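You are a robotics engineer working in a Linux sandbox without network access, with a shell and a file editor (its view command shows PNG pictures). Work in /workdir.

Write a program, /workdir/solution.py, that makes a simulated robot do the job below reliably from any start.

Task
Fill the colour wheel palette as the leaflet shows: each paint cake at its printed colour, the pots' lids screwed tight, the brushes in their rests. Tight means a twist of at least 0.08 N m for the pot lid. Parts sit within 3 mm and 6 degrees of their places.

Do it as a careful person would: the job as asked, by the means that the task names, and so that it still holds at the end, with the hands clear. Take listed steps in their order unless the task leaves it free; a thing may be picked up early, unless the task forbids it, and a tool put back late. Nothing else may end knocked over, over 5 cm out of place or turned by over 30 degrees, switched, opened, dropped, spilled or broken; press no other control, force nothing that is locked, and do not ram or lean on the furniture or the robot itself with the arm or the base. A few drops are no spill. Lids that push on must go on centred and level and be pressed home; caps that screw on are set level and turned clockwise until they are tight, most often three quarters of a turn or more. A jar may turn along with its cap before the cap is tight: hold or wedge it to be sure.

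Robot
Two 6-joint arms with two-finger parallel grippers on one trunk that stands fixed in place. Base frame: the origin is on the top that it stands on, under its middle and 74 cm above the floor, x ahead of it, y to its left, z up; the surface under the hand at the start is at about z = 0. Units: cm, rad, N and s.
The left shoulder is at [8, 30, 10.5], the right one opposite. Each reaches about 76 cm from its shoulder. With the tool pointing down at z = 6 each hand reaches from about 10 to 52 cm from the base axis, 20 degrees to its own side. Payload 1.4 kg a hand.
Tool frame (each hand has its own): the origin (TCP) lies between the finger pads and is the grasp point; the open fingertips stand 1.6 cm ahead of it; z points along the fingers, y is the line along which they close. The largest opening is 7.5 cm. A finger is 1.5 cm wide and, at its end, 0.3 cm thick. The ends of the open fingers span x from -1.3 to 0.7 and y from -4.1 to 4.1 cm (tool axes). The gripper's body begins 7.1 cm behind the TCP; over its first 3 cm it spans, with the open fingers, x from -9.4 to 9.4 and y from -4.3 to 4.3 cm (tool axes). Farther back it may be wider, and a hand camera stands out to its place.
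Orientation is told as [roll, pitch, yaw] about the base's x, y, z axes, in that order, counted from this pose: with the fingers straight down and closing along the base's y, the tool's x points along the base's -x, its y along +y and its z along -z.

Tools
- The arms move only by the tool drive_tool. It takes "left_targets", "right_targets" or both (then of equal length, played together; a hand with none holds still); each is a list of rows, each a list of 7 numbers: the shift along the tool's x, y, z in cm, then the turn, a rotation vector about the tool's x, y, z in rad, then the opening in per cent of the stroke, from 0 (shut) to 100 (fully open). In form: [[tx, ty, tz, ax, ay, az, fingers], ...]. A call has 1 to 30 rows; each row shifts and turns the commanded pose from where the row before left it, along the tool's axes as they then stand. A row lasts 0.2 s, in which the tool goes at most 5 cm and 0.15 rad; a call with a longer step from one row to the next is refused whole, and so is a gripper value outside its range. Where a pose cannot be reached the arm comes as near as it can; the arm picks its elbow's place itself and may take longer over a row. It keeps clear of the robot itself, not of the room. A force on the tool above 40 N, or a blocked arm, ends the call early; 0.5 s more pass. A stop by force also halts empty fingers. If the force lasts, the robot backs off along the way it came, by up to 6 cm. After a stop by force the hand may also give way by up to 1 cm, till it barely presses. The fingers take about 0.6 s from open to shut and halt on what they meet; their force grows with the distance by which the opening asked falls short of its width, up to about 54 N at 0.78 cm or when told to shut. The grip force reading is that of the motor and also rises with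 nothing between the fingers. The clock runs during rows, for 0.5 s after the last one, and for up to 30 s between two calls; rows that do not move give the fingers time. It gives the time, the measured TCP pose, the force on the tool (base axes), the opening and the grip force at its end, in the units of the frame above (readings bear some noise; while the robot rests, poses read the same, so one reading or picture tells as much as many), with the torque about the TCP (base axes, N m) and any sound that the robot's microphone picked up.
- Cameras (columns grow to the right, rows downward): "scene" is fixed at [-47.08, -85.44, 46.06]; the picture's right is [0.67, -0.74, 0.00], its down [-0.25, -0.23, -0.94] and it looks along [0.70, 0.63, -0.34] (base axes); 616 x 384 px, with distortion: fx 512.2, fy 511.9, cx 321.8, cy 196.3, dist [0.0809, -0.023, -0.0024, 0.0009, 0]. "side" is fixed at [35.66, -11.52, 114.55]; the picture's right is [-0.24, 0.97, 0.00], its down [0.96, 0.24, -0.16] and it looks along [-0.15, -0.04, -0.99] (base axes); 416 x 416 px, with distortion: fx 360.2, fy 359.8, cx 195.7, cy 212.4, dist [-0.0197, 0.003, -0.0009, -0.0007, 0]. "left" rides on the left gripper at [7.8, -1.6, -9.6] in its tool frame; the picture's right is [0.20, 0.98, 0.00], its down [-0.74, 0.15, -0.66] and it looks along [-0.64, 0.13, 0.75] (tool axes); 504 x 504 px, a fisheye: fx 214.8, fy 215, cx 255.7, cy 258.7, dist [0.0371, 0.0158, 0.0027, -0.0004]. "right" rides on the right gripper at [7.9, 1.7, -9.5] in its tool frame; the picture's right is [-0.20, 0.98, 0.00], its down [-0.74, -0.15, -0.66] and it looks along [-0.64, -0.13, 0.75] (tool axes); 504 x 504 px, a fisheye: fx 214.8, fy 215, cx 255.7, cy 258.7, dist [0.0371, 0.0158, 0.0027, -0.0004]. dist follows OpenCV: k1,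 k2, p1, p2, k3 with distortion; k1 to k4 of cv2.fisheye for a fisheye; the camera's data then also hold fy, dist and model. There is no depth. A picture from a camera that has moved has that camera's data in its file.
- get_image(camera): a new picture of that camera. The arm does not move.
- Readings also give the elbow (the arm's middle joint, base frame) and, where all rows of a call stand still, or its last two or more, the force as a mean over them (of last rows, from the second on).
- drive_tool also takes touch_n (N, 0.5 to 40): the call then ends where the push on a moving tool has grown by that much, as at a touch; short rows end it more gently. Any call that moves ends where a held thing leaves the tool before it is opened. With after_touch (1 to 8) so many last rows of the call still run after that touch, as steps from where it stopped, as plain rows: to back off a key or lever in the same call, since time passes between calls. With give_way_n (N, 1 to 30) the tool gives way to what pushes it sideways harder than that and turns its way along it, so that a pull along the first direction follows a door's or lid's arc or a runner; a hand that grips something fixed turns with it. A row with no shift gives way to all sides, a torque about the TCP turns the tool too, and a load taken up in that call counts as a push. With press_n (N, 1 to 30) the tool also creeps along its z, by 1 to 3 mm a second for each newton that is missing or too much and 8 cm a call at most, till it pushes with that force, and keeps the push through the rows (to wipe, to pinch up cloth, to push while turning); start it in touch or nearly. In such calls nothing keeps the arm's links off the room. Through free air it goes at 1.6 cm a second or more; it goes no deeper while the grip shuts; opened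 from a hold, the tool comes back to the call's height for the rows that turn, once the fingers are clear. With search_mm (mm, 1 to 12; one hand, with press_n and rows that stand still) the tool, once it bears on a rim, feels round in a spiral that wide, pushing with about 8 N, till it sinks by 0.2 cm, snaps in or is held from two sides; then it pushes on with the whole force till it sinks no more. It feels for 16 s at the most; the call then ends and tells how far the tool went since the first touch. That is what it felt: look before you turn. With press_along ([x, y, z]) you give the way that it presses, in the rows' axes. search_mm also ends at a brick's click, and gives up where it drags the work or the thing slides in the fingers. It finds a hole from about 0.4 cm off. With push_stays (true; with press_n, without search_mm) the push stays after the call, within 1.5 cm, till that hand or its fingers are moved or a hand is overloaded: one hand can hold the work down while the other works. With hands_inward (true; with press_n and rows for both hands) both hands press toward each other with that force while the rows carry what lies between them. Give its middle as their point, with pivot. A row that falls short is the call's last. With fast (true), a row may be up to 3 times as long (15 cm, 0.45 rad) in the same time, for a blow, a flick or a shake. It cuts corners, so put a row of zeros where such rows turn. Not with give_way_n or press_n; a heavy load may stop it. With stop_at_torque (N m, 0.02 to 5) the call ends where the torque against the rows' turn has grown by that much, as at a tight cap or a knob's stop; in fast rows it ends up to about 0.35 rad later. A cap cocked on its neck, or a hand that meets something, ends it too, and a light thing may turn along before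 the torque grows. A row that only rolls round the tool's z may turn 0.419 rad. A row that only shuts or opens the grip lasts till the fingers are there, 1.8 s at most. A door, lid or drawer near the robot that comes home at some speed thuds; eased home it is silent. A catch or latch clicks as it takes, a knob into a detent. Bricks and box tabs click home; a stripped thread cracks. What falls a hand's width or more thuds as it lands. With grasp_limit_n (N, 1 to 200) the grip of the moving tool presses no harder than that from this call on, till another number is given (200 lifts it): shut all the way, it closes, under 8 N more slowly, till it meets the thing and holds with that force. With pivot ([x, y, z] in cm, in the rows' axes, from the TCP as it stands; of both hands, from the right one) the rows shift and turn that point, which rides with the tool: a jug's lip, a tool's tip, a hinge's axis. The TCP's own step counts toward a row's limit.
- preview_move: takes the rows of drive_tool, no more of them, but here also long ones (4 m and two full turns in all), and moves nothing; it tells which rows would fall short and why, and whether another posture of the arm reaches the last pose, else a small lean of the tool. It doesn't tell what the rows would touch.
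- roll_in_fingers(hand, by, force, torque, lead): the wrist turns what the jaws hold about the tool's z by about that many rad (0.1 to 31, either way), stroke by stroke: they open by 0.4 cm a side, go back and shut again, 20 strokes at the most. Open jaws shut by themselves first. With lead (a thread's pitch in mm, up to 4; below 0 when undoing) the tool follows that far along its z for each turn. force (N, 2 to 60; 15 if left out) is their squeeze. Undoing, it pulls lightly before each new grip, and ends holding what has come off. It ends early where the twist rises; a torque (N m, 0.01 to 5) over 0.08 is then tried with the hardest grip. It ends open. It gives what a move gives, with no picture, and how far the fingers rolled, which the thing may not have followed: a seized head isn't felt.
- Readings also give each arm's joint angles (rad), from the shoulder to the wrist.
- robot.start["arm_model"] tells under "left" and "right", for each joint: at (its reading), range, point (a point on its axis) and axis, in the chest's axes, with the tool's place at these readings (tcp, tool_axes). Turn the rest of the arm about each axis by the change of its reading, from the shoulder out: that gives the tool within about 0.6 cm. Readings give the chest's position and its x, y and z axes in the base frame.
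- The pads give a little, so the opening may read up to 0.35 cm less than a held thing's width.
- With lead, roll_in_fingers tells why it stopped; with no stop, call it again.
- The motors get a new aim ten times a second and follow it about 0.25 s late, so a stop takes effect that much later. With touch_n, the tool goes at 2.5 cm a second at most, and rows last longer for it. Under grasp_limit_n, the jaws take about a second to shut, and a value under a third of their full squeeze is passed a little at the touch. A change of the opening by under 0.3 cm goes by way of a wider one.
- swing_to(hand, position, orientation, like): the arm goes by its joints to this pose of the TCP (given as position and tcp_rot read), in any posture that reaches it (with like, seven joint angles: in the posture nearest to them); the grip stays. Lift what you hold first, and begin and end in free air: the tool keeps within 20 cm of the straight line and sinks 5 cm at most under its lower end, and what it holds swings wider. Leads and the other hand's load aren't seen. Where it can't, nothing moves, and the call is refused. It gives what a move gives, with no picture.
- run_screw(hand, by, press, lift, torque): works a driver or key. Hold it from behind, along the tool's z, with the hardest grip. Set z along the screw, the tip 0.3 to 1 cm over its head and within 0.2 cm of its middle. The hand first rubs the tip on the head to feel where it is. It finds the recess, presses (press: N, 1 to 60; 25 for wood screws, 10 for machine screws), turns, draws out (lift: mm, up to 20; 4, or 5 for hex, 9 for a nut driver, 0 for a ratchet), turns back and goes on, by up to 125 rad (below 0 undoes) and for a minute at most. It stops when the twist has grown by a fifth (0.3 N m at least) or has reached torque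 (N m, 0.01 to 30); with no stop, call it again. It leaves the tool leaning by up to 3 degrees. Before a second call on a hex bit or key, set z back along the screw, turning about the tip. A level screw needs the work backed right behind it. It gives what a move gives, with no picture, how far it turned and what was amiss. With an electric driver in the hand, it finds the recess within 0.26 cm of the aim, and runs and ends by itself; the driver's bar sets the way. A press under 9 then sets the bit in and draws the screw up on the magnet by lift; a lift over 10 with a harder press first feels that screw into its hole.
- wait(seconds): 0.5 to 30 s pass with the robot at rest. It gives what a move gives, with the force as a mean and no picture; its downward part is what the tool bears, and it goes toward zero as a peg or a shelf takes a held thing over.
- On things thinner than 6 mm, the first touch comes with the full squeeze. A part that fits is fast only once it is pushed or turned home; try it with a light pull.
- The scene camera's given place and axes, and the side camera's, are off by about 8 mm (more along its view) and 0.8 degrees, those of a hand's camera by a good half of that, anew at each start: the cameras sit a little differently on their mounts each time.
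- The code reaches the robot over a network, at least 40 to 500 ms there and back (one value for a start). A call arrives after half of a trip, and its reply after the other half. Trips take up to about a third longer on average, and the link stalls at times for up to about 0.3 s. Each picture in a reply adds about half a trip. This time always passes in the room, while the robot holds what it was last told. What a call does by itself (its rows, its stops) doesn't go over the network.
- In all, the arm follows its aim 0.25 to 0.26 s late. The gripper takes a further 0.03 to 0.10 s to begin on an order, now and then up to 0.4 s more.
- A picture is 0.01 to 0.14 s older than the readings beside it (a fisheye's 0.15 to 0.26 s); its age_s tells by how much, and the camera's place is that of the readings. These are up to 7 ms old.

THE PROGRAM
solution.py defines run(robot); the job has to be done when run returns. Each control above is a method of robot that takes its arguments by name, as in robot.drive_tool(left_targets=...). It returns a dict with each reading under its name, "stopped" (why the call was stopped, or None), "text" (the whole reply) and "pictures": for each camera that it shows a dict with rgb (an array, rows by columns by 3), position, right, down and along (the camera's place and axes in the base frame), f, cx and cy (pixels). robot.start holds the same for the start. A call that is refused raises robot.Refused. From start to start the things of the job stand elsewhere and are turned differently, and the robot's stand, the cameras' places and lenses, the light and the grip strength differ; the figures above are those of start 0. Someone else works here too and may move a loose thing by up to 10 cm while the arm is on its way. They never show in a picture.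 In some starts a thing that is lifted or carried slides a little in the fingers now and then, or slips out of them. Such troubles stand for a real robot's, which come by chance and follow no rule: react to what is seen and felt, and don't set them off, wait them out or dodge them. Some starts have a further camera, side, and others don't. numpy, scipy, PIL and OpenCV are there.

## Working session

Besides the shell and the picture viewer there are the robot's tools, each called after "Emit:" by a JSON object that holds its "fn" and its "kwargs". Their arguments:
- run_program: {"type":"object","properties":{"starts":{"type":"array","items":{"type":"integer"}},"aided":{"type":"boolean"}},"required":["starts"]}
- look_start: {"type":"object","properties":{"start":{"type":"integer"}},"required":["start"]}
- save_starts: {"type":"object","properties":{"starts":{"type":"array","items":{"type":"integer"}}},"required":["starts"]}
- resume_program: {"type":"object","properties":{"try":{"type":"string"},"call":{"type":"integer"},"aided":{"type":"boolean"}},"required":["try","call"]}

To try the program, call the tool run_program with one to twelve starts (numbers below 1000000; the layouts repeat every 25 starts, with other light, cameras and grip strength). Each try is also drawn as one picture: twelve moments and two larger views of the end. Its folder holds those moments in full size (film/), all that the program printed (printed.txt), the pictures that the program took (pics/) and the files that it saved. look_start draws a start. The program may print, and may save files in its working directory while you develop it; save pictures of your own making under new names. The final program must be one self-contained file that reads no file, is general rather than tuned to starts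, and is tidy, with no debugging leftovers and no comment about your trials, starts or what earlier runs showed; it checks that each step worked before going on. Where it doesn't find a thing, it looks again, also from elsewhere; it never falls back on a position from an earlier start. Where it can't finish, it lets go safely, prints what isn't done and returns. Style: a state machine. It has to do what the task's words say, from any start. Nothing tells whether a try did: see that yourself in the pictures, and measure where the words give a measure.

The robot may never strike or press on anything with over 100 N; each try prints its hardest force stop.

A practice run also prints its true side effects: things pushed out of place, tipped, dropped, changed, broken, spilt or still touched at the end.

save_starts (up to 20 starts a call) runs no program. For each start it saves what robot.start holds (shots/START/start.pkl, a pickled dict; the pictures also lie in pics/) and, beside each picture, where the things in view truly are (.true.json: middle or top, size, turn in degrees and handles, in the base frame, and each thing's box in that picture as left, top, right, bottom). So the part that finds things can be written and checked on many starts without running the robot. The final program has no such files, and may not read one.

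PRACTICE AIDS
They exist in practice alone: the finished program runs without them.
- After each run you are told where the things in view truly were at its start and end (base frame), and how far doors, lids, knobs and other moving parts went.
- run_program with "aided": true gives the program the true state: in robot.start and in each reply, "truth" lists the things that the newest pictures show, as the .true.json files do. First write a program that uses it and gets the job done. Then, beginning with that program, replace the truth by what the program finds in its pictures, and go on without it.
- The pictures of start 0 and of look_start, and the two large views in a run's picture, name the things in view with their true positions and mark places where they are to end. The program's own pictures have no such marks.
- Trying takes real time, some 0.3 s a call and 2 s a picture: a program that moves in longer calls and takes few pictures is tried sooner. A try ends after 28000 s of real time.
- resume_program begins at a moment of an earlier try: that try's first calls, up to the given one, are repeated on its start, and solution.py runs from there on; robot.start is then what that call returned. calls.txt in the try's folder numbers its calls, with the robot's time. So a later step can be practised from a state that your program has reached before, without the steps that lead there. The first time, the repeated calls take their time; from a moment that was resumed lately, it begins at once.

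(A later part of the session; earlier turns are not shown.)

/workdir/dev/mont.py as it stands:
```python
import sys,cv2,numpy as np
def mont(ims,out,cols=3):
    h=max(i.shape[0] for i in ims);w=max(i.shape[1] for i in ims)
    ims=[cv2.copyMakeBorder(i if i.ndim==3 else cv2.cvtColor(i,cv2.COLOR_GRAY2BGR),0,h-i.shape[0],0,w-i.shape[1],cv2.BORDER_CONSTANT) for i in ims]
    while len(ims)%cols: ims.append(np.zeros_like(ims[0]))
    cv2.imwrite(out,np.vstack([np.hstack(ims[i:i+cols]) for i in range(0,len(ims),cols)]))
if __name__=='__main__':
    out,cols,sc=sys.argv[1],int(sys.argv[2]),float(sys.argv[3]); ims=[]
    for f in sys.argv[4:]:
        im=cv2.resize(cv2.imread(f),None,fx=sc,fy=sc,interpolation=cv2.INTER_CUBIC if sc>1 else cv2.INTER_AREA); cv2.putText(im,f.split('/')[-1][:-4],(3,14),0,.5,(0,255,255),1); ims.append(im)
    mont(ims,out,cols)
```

```bash
cd /workdir && cat src/k_plans.py src/j_scene.py
```

```text
# ------------------------------------------------------------------ choosing how to take and put a part

PITCHES = np.radians((0, 10, 20, 30, 38, 45, 50, -10, -20, -30))
PICK_ROOM, PUT_ROOM = 1.3, 0.7


def hover_for_pick(kind):
    return max(kind.height, 0.5) - kind.tips + 2.0


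def hover_for_put(kind):
    return kind.rim + 1.0


def posture_costs(linkage, tools, hover, opening, solids):
    """How awkward each tool pose is: it has to be in reach and clear, also when raised to hover."""
    joints = np.array([linkage.joints(shifted(tools, rise * UP)) for rise in (0.3, hover)])
    room = linkage.room(joints).min(0)
    costs, able = np.full(room.shape, np.inf), room > 0.07
    body = Body(linkage, opening)
    gaps = body.gaps(joints[:, able], solids).min(0)
    gaps = np.where(body.radii > 1.3, gaps / 2 - 0.05, gaps)
    awkward = np.log1p(np.exp((0.7 - gaps) / 0.25).sum(-1) / 4) + 0.06 / room[able]
    awkward += np.interp(joints[0, able, 2], (0.3, 0.8, 1.15), (3.0, 0.5, 0.0)) + 1.5 * linkage.dislike(joints[1, able])
    costs[able] = np.where(gaps.min(-1) > 0.15, awkward + np.square(joints[0, able]) @ (0, 0, 0, 0, 0.6, 0.06), np.inf)
    return costs


class Hand:
    """The ways in which one arm can hold a kind of part, among the given obstacles."""

    def __init__(self, arm, kind, solids):
        self.arm, self.kind, self.solids = arm, kind, solids
        pitches, ways = np.array(list(itertools.product(PITCHES, kind.ways))).T
        self.offer(np.array(list(map(kind.grip, pitches, ways))), pitches, ways)

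    def offer(self, grips, pitches, ways):
        self.grips, self.pitches, self.ways = grips, pitches, ways
        self.widths = np.where(abs(np.sin(ways)) > 0.5, 2 * self.kind.hull[:, 0].max(), self.kind.width)
        return self

    def holding(self, move):
        """Keep to the one way in which the part now sits in the fingers."""
        return self.offer(shifted(inv(self.arm.hold), 0.2 * UP)[None], np.zeros(1), np.array([move.way]))

    def by_the_middle(self):
        """Take the part by its middle, from whichever side; this is for one that does not stand upright."""
        angles, ways = np.array(list(itertools.product(np.radians(np.arange(0, 360, 4)), self.kind.ways))).T
        grips = pose(self.kind.middle, about(2, ways) @ about(1, angles) @ TOOL_DOWN) @ flat(0, 0, 0.4 - FINGER_END)
        return self.offer(grips, np.zeros(len(ways)), ways)

    def costs(self, places, hover, room):
        """For each grip and each of some poses of the part, what it costs to hold it there."""
        tools = places @ self.grips[:, None]
        costs, downward = np.full(tools.shape[:2], np.inf), tools[..., 2, 2] < -0.3
        for width in set(self.widths):
            some = downward & (self.widths == width)[:, None]
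            costs[some] = posture_costs(self.arm.linkage, tools[some], hover, width + room, self.solids)
        return costs + (1.2 * self.pitches ** 2 + 0.3 * (self.widths - self.kind.width))[:, None]

    def pick_costs(self, place):
        return self.costs(place @ self.kind.turns, hover_for_pick(self.kind), PICK_ROOM)

    def put_costs(self, place):
        return self.costs(place @ self.kind.turns, hover_for_put(self.kind), PUT_ROOM)

    def seat_costs(self, palette, part):
        """As put_costs, but the camera has to see the palette, and a lid has to turn on from there."""
        place = palette @ part.seat
        costs = self.put_costs(place) + 3.0 * (self.pitches[:, None] + 0.05) ** 2
        cameras = place @ self.kind.turns @ self.grips[:, None] @ self.arm.linkage.mount
        points = carry(inv(cameras), carry(palette, PALETTE.lines[::20, 0]))
        seen = ((unit(points)[..., 2] > 0.5) & (unit(points)[..., 1] < 0.3)).mean(-1)
        costs += 0.25 / (seen + 0.01)
        if self.kind is LID:
            costs = np.mean([np.roll(costs, k, 1) for k in (0, 0, 0, 1, 2, 3, 4, 5, 6)], 0) + 8 * self.pitches[:, None] ** 2
        if self.kind.round:
            costs += 25 * np.maximum(-self.pitches - 0.18, 0)[:, None]
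        return costs


class Move:
    """One arm takes a part from a place and puts it at another; both are turned to suit the grip."""

    def __init__(self, hand, source, pick_costs, goal, put_costs, final):
        totals = pick_costs.min(1) + put_costs.min(1)
        k = totals.argmin()
        self.arm, self.grip, self.width, self.way = hand.arm, hand.grips[k], hand.widths[k], hand.ways[k]
        self.source = source @ hand.kind.turns[pick_costs[k].argmin()]
        self.turn = hand.kind.turns[put_costs[k].argmin()]
        self.goal, self.final, self.cost = goal @ self.turn, final, totals[k]
        self.opening = self.width + PICK_ROOM


def free_places(scene, spot, near, count):
    """Places on the table, well clear of everything, where a part may be set down for a while."""
    known = [s.middle for s in scene.spots] + [Linkage(side).foot[:3, 3] for side in SIDES]
    known += list(carry(scene.palette, outline(*BOARD_HALF, 0.1, 8.0)[0])) + scene.cleared
    hull = cv2.convexHull(np.array(known, np.float32)[:, :2].copy())
    points = np.array([p for p in scene.table_points(2.0) if cv2.pointPolygonTest(hull, tuple(p[:2]), False) > 0])
    yaws = np.radians((0, 45, 90, 135) if spot.kind is BRUSH else (0,))
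    places = np.concatenate([pose(points * (1, 1, 0) + spot.kind.floor * UP, about(2, yaw_of(spot.place) + yaw))
                             for yaw in yaws])
    gaps = Solids(scene.furniture() + scene.things(spot)).gap(carry(places, spot.kind.hull)).min(1)
    liking = np.minimum(gaps, 3.5) - 0.08 * np.mean([norm(places[:, :3, 3] - point) for point in near], 0)
    chosen = []
    for k in np.argsort(-liking):
        if gaps[k] > 1.8 and all(norm((places[k] - other)[:3] * (3, 3, 0, 1)).sum() > 4.5 for other in chosen):
            chosen.append(places[k])
            if len(chosen) == count:
                break
    return chosen


def plan_righting(scene, hands, spot):
    """The move that takes a toppled part to a free place of the table, and turns it toward upright on the way.

    One that is let go at a small lean falls upright; one that lies upside down is first put on its side.
    """
    kind, moves = spot.kind, []
    leans = [lean for lean in np.radians((0, 25, -25, 88, -88, 97, -97, 180)) if abs(lean) < tilt_of(spot.place) + 0.1]
    rotations = np.array([about(2, yaw) @ about(1, lean) @ about(2, -way)
                          for lean in leans for way in kind.ways for yaw in ALL_ROUND[::2]])
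    rests = pose(np.outer(-(kind.hull @ rotations[:, 2].T).min(0), UP), rotations)
    penalties = np.interp(rotations[:, 2, 2], (-1.0, -0.13, 0.04, 0.9, 1.0), (30.0, 15.0, 12.0, 1.5, 0.0))
    for hand in hands:
        picks = hand.by_the_middle().pick_costs(spot.place)
        for place in free_places(scene, spot, [hand.arm.linkage.base[:3, 3], scene.palette[:3, 3]], 5):
            goals = shifted(rests, place[:3, 3])
            puts = hand.costs(goals, hover_for_put(kind), PUT_ROOM)
            cramped = 12.0 - 0.5 * (puts < 6.0).sum(0)
            puts += penalties + np.maximum(cramped, 0.0) * (penalties > 10)
            best = (picks.min(1)[:, None] + puts).min(0).argmin()
            moves.append(Move(hand, spot.place, picks, goals[best], puts[:, [best]], False))
    return min(moves, key=lambda move: move.cost)


def plan_move(scene, hands, part, spot, working):
    """The next move for a part: straight to its place, or first to where it is better taken from."""
    if spot.kind is not BRUSH and tilt_of(spot.place) > 0.8:
        return plan_righting(scene, hands, spot)
    picks = [hand.pick_costs(spot.place) + 0.15 * (hand.arm is not working) for hand in hands]
    seats = [hand.seat_costs(scene.palette, part) for hand in hands]
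    seat = scene.palette @ part.seat
    moves = [Move(hand, spot.place, pick, seat, put + (np.inf if spot.astray else 0.0), True)
             for hand, pick, put in zip(hands, picks, seats)]
    bounds = min(pick.min() for pick in picks) + min(put.min() for put in seats) + 3.5
    if min(move.cost for move in moves) > bounds:
        takers = [hand.arm.linkage.base[:3, 3] for hand, costs in zip(hands * 2, picks + seats) if costs.min() < np.inf]
        for place in free_places(scene, spot, takers + [spot.middle], 16):
            onward = min(Move(hand, place, hand.pick_costs(place), seat, put, True).cost
                         for hand, put in zip(hands, seats) if put.min() < np.inf)
            for hand, pick in zip(hands, picks):
                if pick.min() < np.inf and onward < np.inf:
                    moves.append(Move(hand, spot.place, pick, place, hand.put_costs(place), False))
                    moves[-1].cost += onward + 0.5
    return min(moves, key=lambda move: move.cost)


class Drag:
    """Shut fingertips, pressed on a part that no hand can take, draw it to where one can."""

    LEANS = np.array([about(2, heading) @ about(1, -tilt) @ about(2, roll) @ TOOL_DOWN
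                      for tilt in np.radians((0, 15, 30, 45, 56, 63, 68))
                      for heading in np.radians(np.arange(0, 360, 30) if tilt else [0])
                      for roll in np.radians(np.arange(0, 360, 30))])

    def __init__(self, hand, spot, shift, onward):
        linkage = hand.arm.linkage
        outward = spot.middle - linkage.base[:3, 3]
        rotations = about(2, math.atan2(outward[1], outward[0])) @ self.LEANS
        top = np.r_[(spot.middle + 0.5 * unit(shift))[:2], carry(spot.place, spot.kind.hull)[:, 2].max()]
        tools = pose(top + np.outer(FINGER_FRONT * abs(rotations[:, 2, 0]), UP), rotations) @ inv(Arm.TIPS)
        costs = posture_costs(linkage, tools, hover_for_pick(spot.kind), 0.0, hand.solids)
        able = costs < np.inf
        for share in (0.5, 1.0):
            costs[able] += posture_costs(linkage, shifted(tools[able], share * shift), 2.0, 0.0, hand.solids) / 2
        self.arm, self.source, self.shift, self.opening = hand.arm, spot.place, shift, 0.0
        self.tool, self.cost = tools[costs.argmin()], costs.min() + onward
        self.grip = inv(self.source) @ self.tool


def plan_drag(scene, hands, spot):
    """The best way to draw a part out, or None."""
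    things, hull = Solids(scene.furniture() + scene.things(spot)), carry(spot.place, spot.kind.hull)
    choices = []
    for way, length in itertools.product(about(2, np.arange(32) * math.pi / 16)[:, :, 0], np.arange(3.5, 16, 1.5)):
        along = np.linspace(0, length, 12)
        gaps = things.gap(hull + along[:, None, None] * way).min(1)
        squeeze = (np.minimum(gaps[0] + 0.3 * along, 2.0) - gaps).max()
        if squeeze < 1.5 and gaps.min() > min(gaps[0] - 0.2, 0.4):
            costs = [hand.pick_costs(shifted(spot.place, length * way)).min() for hand in hands]
            choices.append((min(costs) + 0.25 * length + 2.0 * squeeze, length * way))
    choices = sorted((choice for choice in choices if choice[0] < np.inf), key=lambda choice: choice[0])
    drags = [Drag(hand, spot, shift, cost) for cost, shift in choices[:12] for hand in hands]
    return min((drag for drag in drags if drag.cost < np.inf), key=lambda drag: drag.cost, default=None)


# ------------------------------------------------------------------ what is known of the table

WORK_REACH = 61.0


class Scene:
    """The palette, the leaflet and the parts, where they were last seen."""

    def __init__(self):
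        self.palette = self.leaflet = self.stand = None
        self.parts, self.spots, self.cleared = kit(), [], []

    def furniture(self):
        return self.surroundings() + ([] if self.palette is None else PALETTE.solids_at(self.palette))

    def surroundings(self):
        items = list(FIXTURES)
        if self.palette is not None:
            if self.leaflet is None:
                for aside in (-14.0, 14.0):
                    items += LEAFLET.solids_at(behind_palette(self.palette) @ flat(aside, 1.0))
            else:
                items += LEAFLET.solids_at(self.leaflet)
            items.append((self.wall() @ flat(0, 10.0), 150.0, 10.0, 0.0, 0.0, 150.0))
            items += [(self.palette @ flat(side * (WORK_REACH + 25.0), 0), 20.0, 150.0, 0.0, 0.0, 30.0) for side in (1, -1)]
        return items

    def wall(self):
        return behind_palette(self.palette) @ flat(0, 22.0) if self.leaflet is None else self.leaflet @ flat(0, 20.0)

    def seated(self, without=None, palette=None):
        palette = self.palette if palette is None else palette
        return [item for part in self.parts if part.seated and part is not without
                for item in part.kind.shape.solids_at(palette @ part.seat)]

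    def things(self, without=None):
        items = [] if self.stand is None else BRUSH_STAND.solids_at(self.stand)
        spots = [s for s in self.spots if not (isinstance(without, Spot) and s.overlaps(without))]
        return items + self.seated(without) + [item for s in spots for item in s.solids()]

    def fall(self, hulls, without=None):
        """How far each cloud of points may sink till it meets the table or a thing on it."""
        x, y, z = np.moveaxis(hulls, -1, 0)
        ground = np.zeros(x.shape)
        solids = Solids(PALETTE.solids_at(self.palette) + self.things(without))
        for k, (frame, half) in enumerate(zip(solids.frames, solids.half)):
            over = solids.gap_to(k, np.stack([x, y, np.full(x.shape, frame[2, 3])], -1)) < 0
            ground[over] = np.maximum(ground[over], frame[2, 3] + abs(frame[2, :3]) @ half)
        return (z - ground).min(-1)

    def observe(self, view, arms=()):
        """Bring the list of loose parts up to date with a picture."""
        fixed = self.furniture() + self.seated() + list(arms)
        found = [spot for spot in detect(view, Solids(fixed)) if self.within(spot.middle)]
        for old in list(self.spots):
            near = sorted(filter(old.overlaps, found), key=lambda new: norm(new.middle - old.middle))
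            same = [new for new in near if new.kind is old.kind and norm(new.colour - old.colour) < 0.6]
            top = old.place[:3, 3] + old.kind.height * UP + np.r_[np.eye(3), -np.eye(3)] * (1.5, 1.5, 0)
            others = Solids(fixed + [item for s in self.spots if s is not old for item in s.solids()])
            if old.fallen:
                found = [new for new in found if new not in near]
            elif same:
                old.merge(same[0])
                found.remove(same[0])
            elif view.shows(top, 0.4).all() and not others.hide(view.eye, top, 0.5).any():
                old.trust -= np.interp(grain(view.eye, old.middle), (0.1, 0.17), (1.3, 0.0))
            elif near:
                old.trust -= 0.5
        self.spots = [spot for spot in self.spots if spot.trust > 0] + found
        for a, b in itertools.combinations([s.place for s in self.spots if s.kind is BRUSH and not s.fallen], 2):
            if abs(norm(a[:3, 3] - b[:3, 3]) - STAND_SPACING) < 0.8:
                self.stand = flat(*(a + b)[:2, 3] / 2, 0.0, yaw_of(a))

    def whereabouts(self):
        """Which spot each loose part most likely is."""
        parts = [part for part in self.parts if not part.seated and part.lost is None]
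        costs = np.array([[spot.unlike(part.name) - 0.3 * spot.trust - 0.01 * k if spot.kind is part.kind else 9.0
                           for k, spot in enumerate(self.spots)] for part in parts]).reshape(len(parts), len(self.spots))
        pairs = zip(*linear_sum_assignment(np.minimum(costs, 3.0)))
        return {parts[i]: self.spots[j] for i, j in pairs if costs[i, j] < 3.0}

    def within(self, points):
        """Which points belong to the work place; what lies beyond it is not to be gone near."""
        return (norm(points - self.palette[:3, 3]) < WORK_REACH) & (carry(inv(self.wall()), points)[..., 1] < 0)

    def table_points(self, step=4.0):
        """Points of the table at which a part may lie."""
        points = np.stack(np.meshgrid(np.arange(-24, 86, step), np.arange(-100, 60, step), [1.0]), -1).reshape(-1, 3)
        return points[self.within(points) & (Solids(self.furniture()).gap(points) > 0.6)]
```

```bash
cd /workdir && cat dev/lib.py dev/hooks.py dev/t56.py dev/p1.py
```

```text
import sys,glob,pickle,json,time; sys.path.insert(0,'/workdir/dev')
for _f in sorted(glob.glob('/workdir/src/[a-z]_*.py')): exec(compile(open(_f).read(),_f,'exec'))
import geo
from mont import mont
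from xlib import rpy
np.set_printoptions(linewidth=200,suppress=True,precision=3)
def draw(v,items,box=None,s=2,gam=.8):
    x0,y0,x1,y1=box or (0,0,504,340)
    im=cv2.resize((255*(np.clip(v.rgb,0,255)[max(y0,0):y1,max(x0,0):x1,::-1]/255)**gam).astype('u1'),None,fx=s,fy=s,interpolation=cv2.INTER_CUBIC)
    for sh,T in items:
        P=carry(T,sh.edges(carry(inv(T),v.eye))[:,0])
        for u in v.pixels(P): cv2.circle(im,tuple(((u-[max(x0,0),max(y0,0)]+.5)*s-.5).round().astype(int).tolist()),1 if s>=2 else 0,(0,0,255),-1)
    return im
def around(v,p,r=45):
    u=v.pixels(np.array(p,float)).astype(int); return (u[0]-r,u[1]-r,u[0]+r,u[1]+r)
def rawviews(run):
    L=pickle.load(open(run+'/log.pkl','rb'));fs=[f for f in sorted(glob.glob(run+'/pics/*.png')) if '/000_' not in f];out=[];last=L[0][2];K={s:Linkage(s) for s in SIDES}
    for n,kw,r in L:
        if n in('drive_tool','wait','roll_in_fingers'): last=r
        if n=='get_image':
            p=geo.load(fs[len(out)]);s=kw['camera']
            v=View(p,s,K[s],K[s].joints(reading_pose(last,s)),last[s+'_opening']);v.read=last;v.pic=p;v.file=fs[len(out)];out.append(v)
    return L[0][2],out,K
def allviews(run):
    tr,Tp,L=pickle.load(open('/workdir/dev/all.pkl','rb'))[run];out=[]
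    for d in L: v=View.__new__(View);v.__dict__.update(d);out.append(v)
    return tr,Tp,out
def look(v,p,half=4.5,n=400,gam=.7,items=(),raw=True):
    p=np.array(p,float);z=unit(p-v.eye);x=unit(np.cross(z,UP));y=np.cross(z,x);g=np.linspace(-half,half,n)
    uv=v.pixels(p+g[None,:,None]*x+g[:,None,None]*y).astype('f4')
    im=cv2.remap(np.asarray(v.pic['rgb'],'f4') if raw else v.rgb,uv,None,cv2.INTER_LANCZOS4);im=(255*(np.clip(im,0,255)[...,::-1]/255)**gam).astype('u1').copy()
    for sh,T in items:
        P=carry(T,sh.edges(carry(inv(T),v.eye))[:,0] if hasattr(sh,'edges') else sh)-v.eye;P=P*(norm(p-v.eye)/(P@z))[:,None]
        for a,b in zip(P@x,P@y): cv2.circle(im,(int(round((a+half)/2/half*(n-1))),int(round((b+half)/2/half*(n-1)))),1,(0,0,255),-1)
    return im
def save(ims,cols=4): mont(ims,'/workdir/v/a.png',cols)
def ortho(v,T,x0,x1,y0,y1,z,s=40,gam=.7,grid=1):
    a,b=np.meshgrid(np.arange(x0,x1,1/s),np.arange(y1,y0,-1/s));P=carry(T,np.stack([a,b,a*0+z],-1))
    im=cv2.remap(np.asarray(v.pic['rgb'],'f4'),v.pixels(P).astype('f4'),None,cv2.INTER_LANCZOS4);im=(255*(np.clip(im,0,255)[...,::-1]/255)**gam).astype('u1').copy()
    if grid:
        for x in range(math.ceil(x0),math.ceil(x1),grid):
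            cv2.putText(im,str(x),(int((x-x0)*s)-6,12),0,.4,(0,0,255),1)
            for y in range(math.ceil(y0),math.ceil(y1),grid): cv2.circle(im,(int((x-x0)*s),int((y1-y)*s)),1,(0,0,255),-1)
        for y in range(math.ceil(y0),math.ceil(y1),grid): cv2.putText(im,str(y),(0,int((y1-y)*s)+4),0,.4,(0,0,255),1)
    return im
def jobviews(run):
    run='/workdir/runs/'+run;st,V,K=rawviews(run);J=pickle.load(open(run+'/job.pkl','rb'))
    for s in K: K[s].lens=J['link'][s][0];K[s].set_errors(J['link'][s][1])
    for v in V: v.aim(K[v.side])
    sc=Scene();sc.palette=J['palette'];sc.leaflet=J['leaflet']
    L=pickle.load(open(run+'/log.pkl','rb'));tr={}
    for n,kw,r in L:
        for t in (r or {}).get('truth',[]): tr[t['name'],tuple(t['centre'])]=t
    return sc,V,K,list(tr.values())
class Run:
    """a logged run: views (aimed by the calibration of the next state snapshot), snapshots, notes"""
    def __init__(s,name):
        s.dir=glob.glob('/workdir/runs/'+name+'*')[0];s.L=L=pickle.load(open(s.dir+'/log.pkl','rb'))
        fs=[f for f in sorted(glob.glob(s.dir+'/pics/*.png'),key=lambda f:int(f.split('/')[-1].split('_')[0])) if '/000_' not in f];s.states=[kw for n,kw,r in L if n=='state'];s.notes=[kw for n,kw,r in L if n=='note']
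        s.V=[];st=None;last=None;s.calls={r['n']:(n,kw,r) for n,kw,r in L if r and 'n' in r};s.fs=fs
        for n,kw,r in L:
            if n=='state': st=kw
            if n=='get_image': last=r
            if n=='view': s.V.append(dict(kw,state=st,file=fs[len(s.V)],truth=last.get('truth',[]),t=last.get('time_s')))
        s.byn={v['n']:k for k,v in enumerate(s.V)}
    def link(s,side,snap=None):
        a=(snap or s.states[-1]['snap'])['arms'][side];K=Linkage(side);K.lens=a['lens'];K.set_errors(a['errors']);return K
    def view(s,k):
        d=s.V[k];p=geo.load(d['file']);v=View(p,d['side'],s.link(d['side']),d['joints'],d['opening']);v.pic=p;v.d=d;v.hold=d['hold'];v.snap=d['state']['snap'];return v
    def at(s,n): return s.view(s.byn[n])
    def scene(s,snap):
        sc=Scene();sc.palette,sc.leaflet,sc.stand,sc.cleared=snap['palette'],snap['leaflet'],snap['stand'],list(snap['cleared'])
        for p,d in zip(sc.parts,snap['parts']): p.__dict__.update({k:v for k,v in d.items() if k not in('kind','under')})
        for d in snap['spots']: o=Spot.__new__(Spot);o.__dict__.update(d);o.kind=globals()[d['kind'][1]];sc.spots.append(o)
        return sc
def after(R,n):
    "the snapshot of the first state that begins after call n"
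    return next(s['snap'] for s in R.states if s['n']>=n)
def closeup(R,n,half=5,overlay=True,size=500,slack=None):
    v=R.at(n);sn=v.snap;sc=R.scene(sn);p=sc.parts[sn['part']];items=[]
    f=follow_palette(v,sc.palette,Solids(sc.seated()+([] if v.hold is None else p.kind.shape.solids_at(v.tool@v.hold))));P=f.place if f else sc.palette
    nx=after(R,n)['arms'][v.side]
    T=v.tool@nx['hold'] if v.hold is not None else P@p.seat@sn['move']['turn']
    if v.hold is not None: T=fit_shape(v,p.kind.shape,T,slack or [.2,.2,.2,.03,.03,.03]).place
    if overlay: items=[(PALETTE,P),(p.kind.shape,T)]
    im=look(v,carry(T,p.kind.middle),half,size,items=items);cv2.putText(im,'%d %s'%(n,p.name),(5,18),0,.6,(0,255,255),2);return im
def events(run,pat):
    "call numbers of trace lines that match"
    return [int(l.split()[0]) for l in open(glob.glob('/workdir/runs/'+run+'*')[0]+'/trace.txt') if re.search(pat,l)]
TN=dict(dish='mixing dish',pot='water pot')
def truepal(tr):
    t=next((t for t in tr if 'palette' in t['name']),None)
    return None if t is None else flat(*t['centre'][:2],0,math.radians(t['yaw']))
def truepart(tr,name,near):
    c=[t for t in tr if t['name']==TN.get(name,name+' paint cake')]
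    return min(c,key=lambda t:norm(np.array(t['centre'])-near)) if c else None
def inserts(R):
    "(view index, snapshot at insert, went in?)"
    out=[]
    for a,b in zip(R.states,R.states[1:]):
        if a['name']=='insert': out.append((R.byn[a['n']],a['snap'],b['name']!='recover'))
    return out
def heldpic(R,n,half=3.4,size=380,overlay=True):
    v=R.at(n);sn=after(R,n);sc=R.scene(v.snap);p=sc.parts[v.snap['part']];T=v.tool@sn['arms'][v.side]['hold']
    im=look(v,carry(T,p.kind.middle)-.3*UP,half,size,items=[(p.kind.shape,T),(PALETTE,sn['local'])] if overlay else [])
    cv2.putText(im,'%s %d'%(R.dir[-3:],n),(5,18),0,.6,(0,255,255),2);return im
def reading_pose(reply, side):
    roll, pitch, yaw = reply[side + "_tcp_rot"]
    return pose(reply[side + "_position"], about(2, yaw) @ about(1, pitch) @ about(0, roll) @ TOOL_DOWN)
def rejob(R,n):
    "a Job as it stood at the first state that begins at or after call n"
    import p1
    sn=after(R,n);job=Job(p1.R);job.scene=R.scene(sn)
    for s in job.scene.spots: s.__dict__.setdefault('fumbles',0)
    job.points=job.scene.table_points();job.missed=job.scene.palette[:3,3]
    for s,a in job.arms.items():
        d=sn['arms'][s];a.linkage=R.link(s,sn);a.__dict__.update({k:v for k,v in d.items() if k not in('lens','errors','kind')});a.kind=d['kind'] and globals()[d['kind'][1]]
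    job.arm=job.arms[sn['arm']];return job
def dropviews(d):
    out=[]
    for x in d['views']:
        v=View.__new__(View);v.__dict__.update(x);v.pic=geo.load(v.file);v.rgb=cv2.GaussianBlur(np.asarray(v.pic['rgb'],'f4'),(0,0),.7);out.append(v)
    return out


import pickle as _pk, time as _tm, traceback as _tb, copy as _cp
class Logged:
    def __init__(s,r): s._r=r; s.log=[]; s.start=r.start; s.Refused=r.Refused; s.n=0; s.t=0; s.log.append(('start',{},s._cl(r.start)))
    def _cl(s,r): return {k:(v if k!='pictures' else {c:{a:b for a,b in p.items() if a!='rgb'} for c,p in v.items()}) for k,v in r.items()}
    def __getattr__(s,n):
        f=getattr(s._r,n)
        def g(**kw):
            t=_tm.time(); r=f(**kw); s.n+=1; s.t=r.get('time_s',s.t); s.log.append((n,kw,s._cl(r)|{'real':_tm.time()-t,'at':t,'n':s.n})); return r
        return g
def _snap(job):
    def pl(x):
        if isinstance(x,Kind): return ('kind',[k for k in 'CAKE DISH SPONGE BRUSH POT LID'.split() if globals()[k] is x][0])
        if isinstance(x,Arm): return ('arm',x.side)
        return x
    ob=lambda o:None if o is None else {k:(_cp.deepcopy(pl(v)) if k!='under' else None) for k,v in o.__dict__.items()}
    sc=job.scene
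    return dict(palette=sc.palette,leaflet=sc.leaflet,stand=sc.stand,cleared=list(sc.cleared),parts=[ob(p) for p in sc.parts],spots=[ob(s) for s in sc.spots],
        arms={s:{k:_cp.deepcopy(pl(v)) for k,v in a.__dict__.items() if k not in('robot','nominal','linkage') and not callable(v)}|dict(lens=a.linkage.lens,errors=a.linkage.errors) for s,a in job.arms.items()},
        arm=job.arm.side,part=None if job.part is None else sc.parts.index(job.part),spot=ob(job.spot),spot_i=sc.spots.index(job.spot) if job.spot in sc.spots else None,move=ob(job.move),local=job.palette,taken=job.taken,misses=job.misses,looks=job.looks,
        points=job.points if _snap.first else None,unseen=None if job.unseen is None else job.unseen.astype('f2'))
_snap.first=True
_STATES='find_palette calibrate find_leaflet take_stock search choose_part reach grasp carry align insert release set_down check screw recover finish rethink inspect regain_palette'.split()+['drag','seek']
def run(robot):
    robot=Logged(robot);job=Job(robot);t=_tm.time();tr=open('trace.txt','w')
    def T(*a): print(robot.n,round(robot.t),*a,file=tr,flush=True)
    globals()['_T']=T
    np.set_printoptions(precision=3,suppress=True,linewidth=200)
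    for name in _STATES:
        def wrap(name=name,f=getattr(job,name)):
            robot.log.append(('state',dict(name=name,n=robot.n,snap=_snap(job)),None));_snap.first=job.points is None
            T(name,job.part and job.part.name,job.arm.side)
            try: r=f()
            except Exception as e: T('   !!',repr(e),'' if isinstance(e,Setback) else _tb.format_exc());raise
            if name=='choose_part' and r==job.reach and isinstance(job.move,Drag): T('   drag',job.part.name,job.move.arm.side,round(job.move.cost,1),job.move.shift,job.move.tool[:3,2],job.spot.middle)
            elif name=='choose_part' and r==job.reach: T('   plan',job.part.name,job.move.arm.side,'final',job.move.final,'cost',round(job.move.cost,1),'pitch',round(math.degrees(math.asin((flat(0,0,0,-job.move.way)@job.move.grip)[0,2]))),job.spot.middle,'tilt %d>%d'%(math.degrees(tilt_of(job.move.source)),math.degrees(tilt_of(job.move.goal))) if job.spot.fallen else '')
            if name=='grasp': T('   opening',job.arm.opening,between(inv(job.move.grip),job.arm.hold))
            return r
        setattr(job,name,wrap)
    look=Arm.look
    def lk(arm):
        v=look(arm);robot.log.append(('view',dict(side=arm.side,joints=arm.joints,opening=arm.opening,hold=_cp.deepcopy(arm.hold) if arm.kind else None,n=robot.n),None));return v
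    Arm.look=lk
    drive=Arm.drive
    def dr(arm,rows,**k):
        q0=arm.joints
        try: return drive(arm,rows,**k)
        finally: robot.log.append(('note',dict(side=arm.side,q0=q0,q=arm.joints,aim=arm.aim,sense=arm.sense,leads=arm.leads.copy(),n=robot.n),None))
    Arm.drive=dr
    settle=Arm.settle
    def st(arm,goal,point,*a,**k):
        b=between(goal,arm.tool@point);n=robot.n;settle(arm,goal,point,*a,**k);T('   settle',b[:3],'->',between(goal,arm.tool@point),robot.n-n)
    Arm.settle=st
    tl=job.turn_lid
    def turn_lid(*a):
        r=tl(*a);T('   turned',round(job.part.turned,1),job.arm.twist);return r
    job.turn_lid=turn_lid
    cf,tn=job.confirm,job.take_note
    def confirm(s,v):
        a=s.score;r=cf(s,v);T('   suspect %.2f>%.2f tilt %d'%(a,s.score,math.degrees(tilt_of(s.place))),carry(s.place,job.part.kind.middle));return r
    def take_note(p):
        part=job.part;r=tn(p);m=carry(p,part.kind.middle)
        t=[t for n,kw,x in robot.log[-40:] if n=='get_image' for t in x.get('truth',[]) if t['name'].startswith(dict(dish='mixing',pot='water').get(part.name,part.name))]
        t=t and min(t,key=lambda t:norm(np.array(t['centre'])-m))
        T('   found',part.name,m,'tilt %d'%math.degrees(tilt_of(p)),'seated' if part.seated else '',t and ('true',np.round(t['centre'],1),t.get('tilt')));return r
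    job.confirm,job.take_note=confirm,take_note
    sl,sp,ex=job.see_load,job.see_palette,job.examine
    def see_load(view):
        h=job.taken;r=sl(view);T('   load',r,between(h,job.arm.hold));return r
    def see_palette(view,*a):
        p=job.scene.palette;r=sp(view,*a);T('   palette',None if r is None else between(p,r),'' if job.arm.kind is None or r is None else between(r@job.part.seat@job.move.turn,view.tool@job.arm.hold));return r
    def examine(part):
        r=ex(part);T('   verdict',part.name,'%.2f %.2f'%(r[0].share,r[0].merit),r[2],r[1] and ('%.2f'%r[1].merit,between(part.seat,r[1].place)));return r
    job.see_load,job.see_palette,job.examine=see_load,see_palette,examine
    try:
        if '_prepare' in globals(): _prepare(job)
        job.run()
    except Exception: _tb.print_exc()
    finally:
        _pk.dump(robot.log,open('log.pkl','wb'))
        print('real',round(_tm.time()-t),'cpu',round(_tm.process_time()),'calls',robot.n,'pics',sum(n=='get_image' for n,_,_ in robot.log))
from lib import *
ims=[]
for a in sys.argv[1:]:
    r,ns=a.split(':');R=Run(r if '_' in r else '019_start'+r)
    for n in ns.split(','):
        n=min(R.byn,key=lambda k:abs(k-int(n)));v=R.at(n);im=(255*(np.clip(v.pic['rgb'][:400,:,::-1],0,255)/255)**.75).astype('u1').copy();cv2.putText(im,'%s %d %s'%(r,n,v.d['state']['name']),(5,18),0,.6,(0,255,255),2);ims.append(im)
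save(ims,3)
from lib import *
from multiprocessing import Pool
import sys
class R:
    start=pickle.load(open('/workdir/shots/0/start.pkl','rb'))
DET={r[0].split('start')[1]:r for r in pickle.load(open('det.pkl','rb'))[::-1]}
def mk(i):
    job=Job(R);sc=job.scene;tr=geo.truth(i)
    for t in tr:
        n=t['name'].split()[0];P=flat(*t['centre'][:2],0,math.radians(t['yaw']))
        if n=='colour': sc.palette=P;sc.leaflet=behind_palette(P)@flat(0,3.5)
        else:
            k,n={'mixing':(DISH,'dish'),'water':(POT,'pot')}.get(n,(CAKE,n));sc.spots.append(Spot(k,P,np.array(k.colours[n]),.1))
    if str(i) in DET:
        _,parts,pal,leaf,stand=DET[str(i)];T=sc.palette@inv(pal);sc.leaflet=sc.leaflet if leaf is None else T@leaf;sc.stand=None if stand is None else T@stand
        for n,P in parts:
            k=dict(brush=BRUSH,sponge=SPONGE,lid=LID).get(n)
            if k: sc.spots.append(Spot(k,T@P,np.array(k.colours[n]),.1))
    return job
def one(i):
    job=mk(i);sc=job.scene;out=[];t=time.time()
    for a in job.arms.values(): a.joints=job.parking(a)
    for part in sc.parts:
        spot=sc.whereabouts().get(part)
        if spot is None: part.seated=True;continue
        txt=part.name[:3]+':'
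        for k in range(3):
            hands=[Hand(a,part.kind,job.obstacles(a,spot)) for a in job.arms.values()]
            m=plan_move(sc,hands,part,spot,job.arm);job.arm=m.arm
            txt+='%s%d(%.1f)'%(m.arm.side[0].upper(),round(math.degrees(math.asin((flat(0,0,0,-m.way)@m.grip)[0,2]))),m.cost)
            if m.final or m.cost==np.inf: break
            spot.place=m.goal
        out.append(txt);sc.cleared.append(spot.middle);sc.spots.remove(spot);part.seated=True
    print(i,round(time.time()-t),' '.join(out),flush=True)
if __name__=='__main__':
    Pool(2).map(one,[int(a) for a in sys.argv[1:]],1)
```

```bash
cd /workdir && grep -n "sponge" runs/019_start152/trace.txt | head -40; echo; grep -n -A3 "brush" runs/019_start161/trace.txt | tail -70; cat runs/019_start161/printed.txt | head -30
```

```text
313:404 712    drag sponge right 9.5 [-9.146 -6.111  0.   ] [ 0.923 -0.088 -0.375] [ 80.51  -37.224   1.075]
314:404 712 reach sponge right
316:407 721 recover sponge right
317:408 724 choose_part sponge right
319:408 724 recover sponge right
320:409 727 choose_part sponge right
322:409 727 recover sponge right
323:410 731 choose_part sponge right
325:410 731 recover sponge right
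326:411 734 choose_part sponge right

366:468 805    plan brush right final True cost 3.6 pitch 20 [ 65.836 -23.703   1.5  ] 
367:468 805 reach brush right
368:471 811 grasp brush right
369-476 819    settle [-0.267  0.566 -0.027] -> [-0.189  0.247 -0.09   0.005 -0.005  0.013] 3
370-478 822    opening 0.87 [-0.058  0.    -0.068  0.    -0.     0.   ]
371:478 822 carry brush right
372:481 831 align brush right
373-482 831    load True [ 0.073 -0.041 -0.144 -0.    -0.012  0.005]
374-482 831    palette [-0.134 -0.017  0.094 -0.003  0.003  0.002] [ 0.225  0.537  1.446  0.018 -0.011 -0.008]
375-486 836    settle [0.039 0.256 0.063] -> [ 0.062  0.131  0.058  0.013  0.001 -0.001] 3
--
381:490 840 insert brush right
382:491 842 release brush right
383:493 845 check brush right
384-494 845    palette [-0.005 -0.016  0.093 -0.001  0.003  0.001] 
385:494 845    verdict brush 0.70 0.56 1 None
386:494 845 choose_part brush right
387:494 845    plan brush right final True cost 4.4 pitch 20 [ 68.374 -21.592   1.5  ] 
388:494 845 reach brush right
389:497 851 choose_part brush right
390-497 851    !! Setback('no hand can take it to its place') 
391:497 851 recover brush right
392:498 854 choose_part brush right
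393-498 854    !! Setback('no hand can take it to its place') 
394:498 854 recover brush right
395:499 855 choose_part brush right
396-499 855    !! Setback('no hand can take it to its place') 
397:499 855 recover brush right
398:500 857 choose_part brush right
399-500 857    plan pot right final True cost 2.8 pitch 20 [ 49.827 -32.09    1.8  ] 
400-500 857 reach pot right
401-503 861 grasp pot right
--
534:716 1252    verdict brush 0.73 0.57 2 None
535-716 1252 finish None right
dish: it is no longer where it was seen
dish: it is no longer where it was seen
brush: no hand can take it to its place
brush: no hand can take it to its place
brush: no hand can take it to its place
not done: brush
real 2072 cpu 176 calls 718 pics 146
```

```bash
cd /workdir && cat src/i_parts.py
```

```text
# ------------------------------------------------------------------ finding the parts

def edge_field(above):
    """The direction of the edges in an overhead picture, as doubled angles, at most 1 long."""
    level = np.log(above.rgb + 15)
    across, along = [cv2.Sobel(level, cv2.CV_32F, 1 - k, k) / 8 for k in (0, 1)]
    field = ((across + 1j * along) ** 2).sum(-1)
    return field / (cv2.dilate(abs(field), np.ones((3, 3))) + 0.001) * above.shown


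def outline_guesses(view, kind, floor):
    """Poses at which a picture shows the outline of a part's top."""
    above = Overhead(view, floor + kind.height, 0.22)
    lines = kind.shape.lines[kind.shape.lines[:, 0, 2] > kind.height - 0.1]
    if kind is POT:
        lines = lines[norm(lines[:, 0, :2]) < 1.5]
    points, normals = lines[:, 0] @ (1, 1j, 0), lines[:, 2] @ (1, 1j, 0)
    field, offsets = edge_field(above), above.offsets(abs(points).max() + 0.4)
    yaws = np.radians(np.arange(0, 180, 12)) if kind is SPONGE else np.zeros(1)
    scores = []
    for spin in np.exp(1j * yaws):
        near = np.exp(-(abs(offsets[..., None] - spin * points) / 0.16) ** 2)
        scores.append(above.match(field, (near * np.conj(spin * normals) ** 2).sum(-1)).real)
    best = np.argmax(scores, 0)
    return [flat(*above.points[at][:2], floor, yaws[best[at]]) for at in above.peaks(np.max(scores, 0), 0.35, 1.5, 30)]


def brush_guesses(view, height):
    """Poses at which a picture shows a dark green bar."""
    above = Overhead(view, height, 0.18)
    red, green, blue = np.moveaxis(np.log(above.rgb + 12), -1, 0)
    field = np.clip(green - 0.75 * red - 0.25 * blue, -0.2, 0.3) * above.shown
    offsets, yaws, scores = above.offsets(6.5), np.radians(np.arange(0, 180, 5)), []
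    for spin in np.exp(-1j * yaws):
        along, across = abs((offsets * spin).real), abs((offsets * spin).imag)
        sides = [above.match(field, (along < 6) * ((across < 0.35) * 1.0 - (abs((offsets * spin).imag - s) < 0.35))).real
                 for s in (1.15, -1.15)]
        scores.append(np.minimum(*sides))
    best = np.argmax(scores, 0)
    return [flat(*above.points[at][:2], height, yaws[best[at]]) for at in above.peaks(np.max(scores, 0), 0.03, 1.4, 6)]


def along_brush(view, place, blockers, farthest):
    """Slide a brush along its axis, either way round, till its green handle and bare ferrule suit the picture.

    Gives the best pose and its score for each way round.
    """
    xs = np.arange(-18, 18.01, 0.2)
    across = unit(np.cross(place[:3, 0], view.eye - place[:3, 3]))
    lines = carry(place, np.outer(xs, (1, 0, 0))) + np.array([0, 0.2, -0.2, 0.95, -0.95])[:, None, None] * across
    shown = view.shows(lines, 0.05).all(0) & ~blockers.hide(view.eye, lines[0])
    colours = np.log(view.colours(view.pixels(lines)) + 12)
    apart = colours[:3].mean(0) - colours[3:]
    green = np.clip(((apart @ (-0.75, 1, -0.25)).min(0) - 0.11) / 0.06, -1, 1) * shown
    stands_out = np.clip((norm(apart).min(0) - 0.12) / 0.06, -1, 1) * shown
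    shifts, found = np.arange(-farthest, farthest + 0.01, 0.1), []
    for way in (1, -1):
        x = way * (xs - shifts[:, None])
        handle, head = (x > -8.9) & (x < 5.2), (x >= 5.2) & (x < 8.8)
        scores = 0.2 * (2.0 * handle @ green + head @ stands_out) - 0.3 * abs(shifts) / farthest
        found.append((scores.max(), place @ flat(shifts[scores.argmax()], 0, 0, (1 - way) * math.pi / 2)))
    return found


def fit_brush(view, place, blockers, rough):
    """Fit a brush; one that is seen for the first time has to show which end is which."""
    starts = spread_round(place, y=(0.3 if rough else 0.9, 0.15), yaw=(0.05, 0.025))
    axis = best_fit(view, BRUSH.shape, starts, [0.01, 0.4, 0.3, 0.001, 0.01, 0.08], blockers, 4.0, 1).place
    (score, start), (other_score, reversed_start) = along_brush(view, axis, blockers, 7.0 if rough else 4.5)
    if rough and (max(score, other_score) < 12.0 or abs(score - other_score) < 2.5):
        return Fit(place)
    start = reversed_start if other_score > score + 2.5 else start
    return fit_shape(view, BRUSH.shape, start, [0.1, 0.4, 0.3, 0.001, 0.01, 0.08], blockers, 3.0)


def refit(view, kind, place, blockers, rough=False):
    """Fit a part that rests at about the given pose."""
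    if kind is BRUSH:
        return fit_brush(view, place, blockers, rough)
    if rough:
        starts = spread_round(place, x=(0.6, 0.3), y=(0.6, 0.3), yaw=(0.8, 0.1)) if kind is POT else place[None]
    else:
        starts = spread_round(place, x=(1.2, 0.2), y=(1.2, 0.2), z=(0.6, 0.6))
    slack = [0.5, 0.5, 0.3 if rough else 0.5, 0.01, 0.01, 0.001 if kind.round else 0.2]
    return best_fit(view, kind.shape, starts, slack, blockers, 4.0, 2 if rough else 3)


def against_table(colours, table):
    """Colours as logs against the table's: brightness, red over green, blue over green."""
    red, green, blue = np.moveaxis(np.log((colours + 8) / (table + 8)), -1, 0)
    return np.stack([(red + green + blue) / 3, red - green, blue - green], -1)


def colour_of(view, kind, place, blockers):
    """A part's colour against that of the table round it, or None."""
    if kind is BRUSH:
        face = np.outer(np.linspace(-6, 4.5, 22), (1, 0, 0))
    else:
        radii, height = ((1.9, 2.05), 3.6) if kind is POT else ((0.4, 0.8, 1.15), kind.height)
        face = np.concatenate([outline(r, r, r)[0] for r in radii]) + height * UP
    aside = np.array([5.5, 7.0] if kind is BRUSH else [2.0, 3.0, 4.5]) + kind.width / 2
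    ground = np.concatenate([outline(r, r, r, 0.8)[0] for r in aside]) + place[:3, 3] * (1, 1, 0)
    ground = view.colours(view.pixels(ground[view.shows(ground, 0.4) & ~blockers.hide(view.eye, ground, 0.3)]))
    wood = (ground[:, :2] + 8 > (1.08, 1.05) * (ground[:, 1:] + 8)).all(1)
    face = carry(place, face)
    face = view.colours(view.pixels(face[view.shows(face)]))
    if len(face) < 8 or wood.sum() < max(8, 0.35 * len(wood)):
        return None
    return against_table(np.median(face, 0), np.median(ground[wood], 0))


class Spot:
    """A loose part that was seen somewhere; a fallen one may lie in any way, also on the palette."""

    def __init__(self, kind, place, colour, coarse, fallen=False):
        self.kind, self.place, self.colour, self.coarse = kind, place, colour, coarse
        self.weight, self.trust, self.fallen, self.fumbles = coarse ** -2, 1.0, fallen, 0

    @property
    def middle(self):
        return carry(self.place, self.kind.middle)

    @property
    def astray(self):
        """Whether it has to be set down level on the table before it is taken to its place."""
        return self.fallen and (self.kind is not BRUSH or self.place[2, 3] > BRUSH.floor + 0.1)

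    def solids(self):
        return self.kind.shape.solids_at(self.place)

    def overlaps(self, other):
        """Whether two sightings are too near each other to be two things."""
        return Solids(self.solids()).gap(other.middle[None])[0] < (1.3 if self.kind is other.kind is BRUSH else 0.4)

    def unlike(self, name):
        hue = 0.11 if self.kind is LID else 0.075
        return norm((self.colour - self.kind.colours[name]) / (0.2 if self.kind is CAKE else 0.3, hue, hue))

    def merge(self, other):
        if other.coarse < 1.4 * self.coarse:
            self.place, self.coarse = other.place, other.coarse
        self.colour = np.average([self.colour, other.colour], 0, [self.weight, other.weight])
        self.weight, self.trust = self.weight + other.weight, min(self.trust + 1, 2.5)


def detect(view, blockers):
    """All parts that a picture shows standing on the table."""
    guesses = [(kind, place) for kind in (CAKE, LID, POT, DISH, SPONGE) for place in outline_guesses(view, kind, 0.0)]
    guesses += [(BRUSH, place) for place in brush_guesses(view, STAND_HEIGHT)]
    found, spots = [], []
    for kind, place in guesses:
        middle = carry(place, kind.middle)[None]
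        colour = colour_of(view, kind, place, blockers)
        if colour is None or blockers.gap(middle)[0] < 1.0 or blockers.hide(view.eye, middle + 0.8 * UP)[0]:
            continue
        spot = Spot(kind, place, colour, grain(view.eye, middle[0]))
        if min(map(spot.unlike, kind.colours)) < 3.6:
            fit = refit(view, kind, place, blockers, True)
            if fit.share > 0.62 and fit.count > 24:
                spot.place = level(fit.place, place[2, 3])
                found.append((fit.share + 0.2 * (kind is POT), spot))
    for _, spot in sorted(found, key=lambda item: -item[0]):
        taken = Solids([item for other in spots for item in other.solids()])
        top = spot.place[:3, 3] + spot.kind.height * UP
        if taken.gap(spot.middle[None])[0] > 0.8 and not taken.hide(view.eye, top[None], -0.2)[0]:
            spots.append(spot)
    return spots


def fit_held(view, kind, hold, way):
    """Fit a part in the fingers, where it was taken or has slid to; also tells whether it has swung round."""
    frame, taken = flat(0, 0, 0, way), view.tool @ hold

    def fit(swing, starts, prior):
        slack = abs(frame[:3, :3]) @ np.array([(0.25, 0.004), (0.05, swing), (0.25, 0.004 if kind.round else 0.04)])
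        return best_fit(view, kind.shape, starts @ inv(frame), slack.T.ravel(), None, 2.5, 4, prior, -0.05)

    kept = fit(0.06 if kind is BRUSH else 0.02, spread_round(taken @ frame, x=(0.9, 0.12), z=(0.6, 0.2)), taken)
    if kept.share > 0.8:
        return kept, False
    middle = pose(kind.middle)
    swung = best_of(fit(0.06, spread_round(taken @ frame @ middle @ pose(rotation=about(1, swing)), x=(1.0, 0.2),
                                           z=(0.8, 0.2)) @ inv(middle), None) for swing in (-0.6, -0.4, -0.2, 0.2, 0.4, 0.6))
    return (swung, True) if swung.merit > kept.merit + 0.12 and swung.count > 1.15 * kept.count + 3 else (kept, False)


def fit_seated(views, kind, seat, blockers):
    """Fit a part that is taken to sit in its place, with no more than its play there."""
    slack = [0.4 if kind is BRUSH else 0.1, 0.1, 0.12 if kind is LID else 0.05, 0.005, 0.005, 0.02]
    starts = spread_round(seat, x=(2 * slack[0], 0.1), y=(0.2, 0.1))
    return best_fit(views, kind.shape, starts, slack, blockers, 2.5, 2, seat)


def fit_fallen(views, kind, starts, blockers, keep=3, lean=0.15):
    """Fit a part that may lie in any way."""
    upright = abs(starts[0, 2, :3])
    slack = np.r_[0.55 - 0.15 * upright, np.maximum(0.15 * upright, lean) * (1, 1, 0.01 if kind.round else 1)]
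    slack = [0.1, 0.5, 0.4, 0.001, 0.08, 0.08] if kind is BRUSH else slack
    return best_fit(views, kind.shape, starts, slack, blockers, 4.0, keep)


def fit_askew(views, kind, seat, blockers):
    """Fit a part that has caught on the rim of its place."""
    middle = pose(kind.middle)
    leans = [(0.0, 0.0)] + [(tilt * math.cos(way), tilt * math.sin(way))
                            for tilt in (0.17, 0.36) for way in np.arange(8) * math.pi / 4]
    if kind is BRUSH:
        leans = [(0.0, tilt) for tilt in (-0.1, 0.0, 0.1)]
    around = spread_round(seat @ middle @ flat(0, 0, 0.5), x=(1.2, 0.2), y=(1.2, 0.2))
    return best_of(fit_fallen(views, kind, around @ pose(rotation=turn((*lean, 0.0))) @ inv(middle), blockers, 1)
                   for lean in leans)
```

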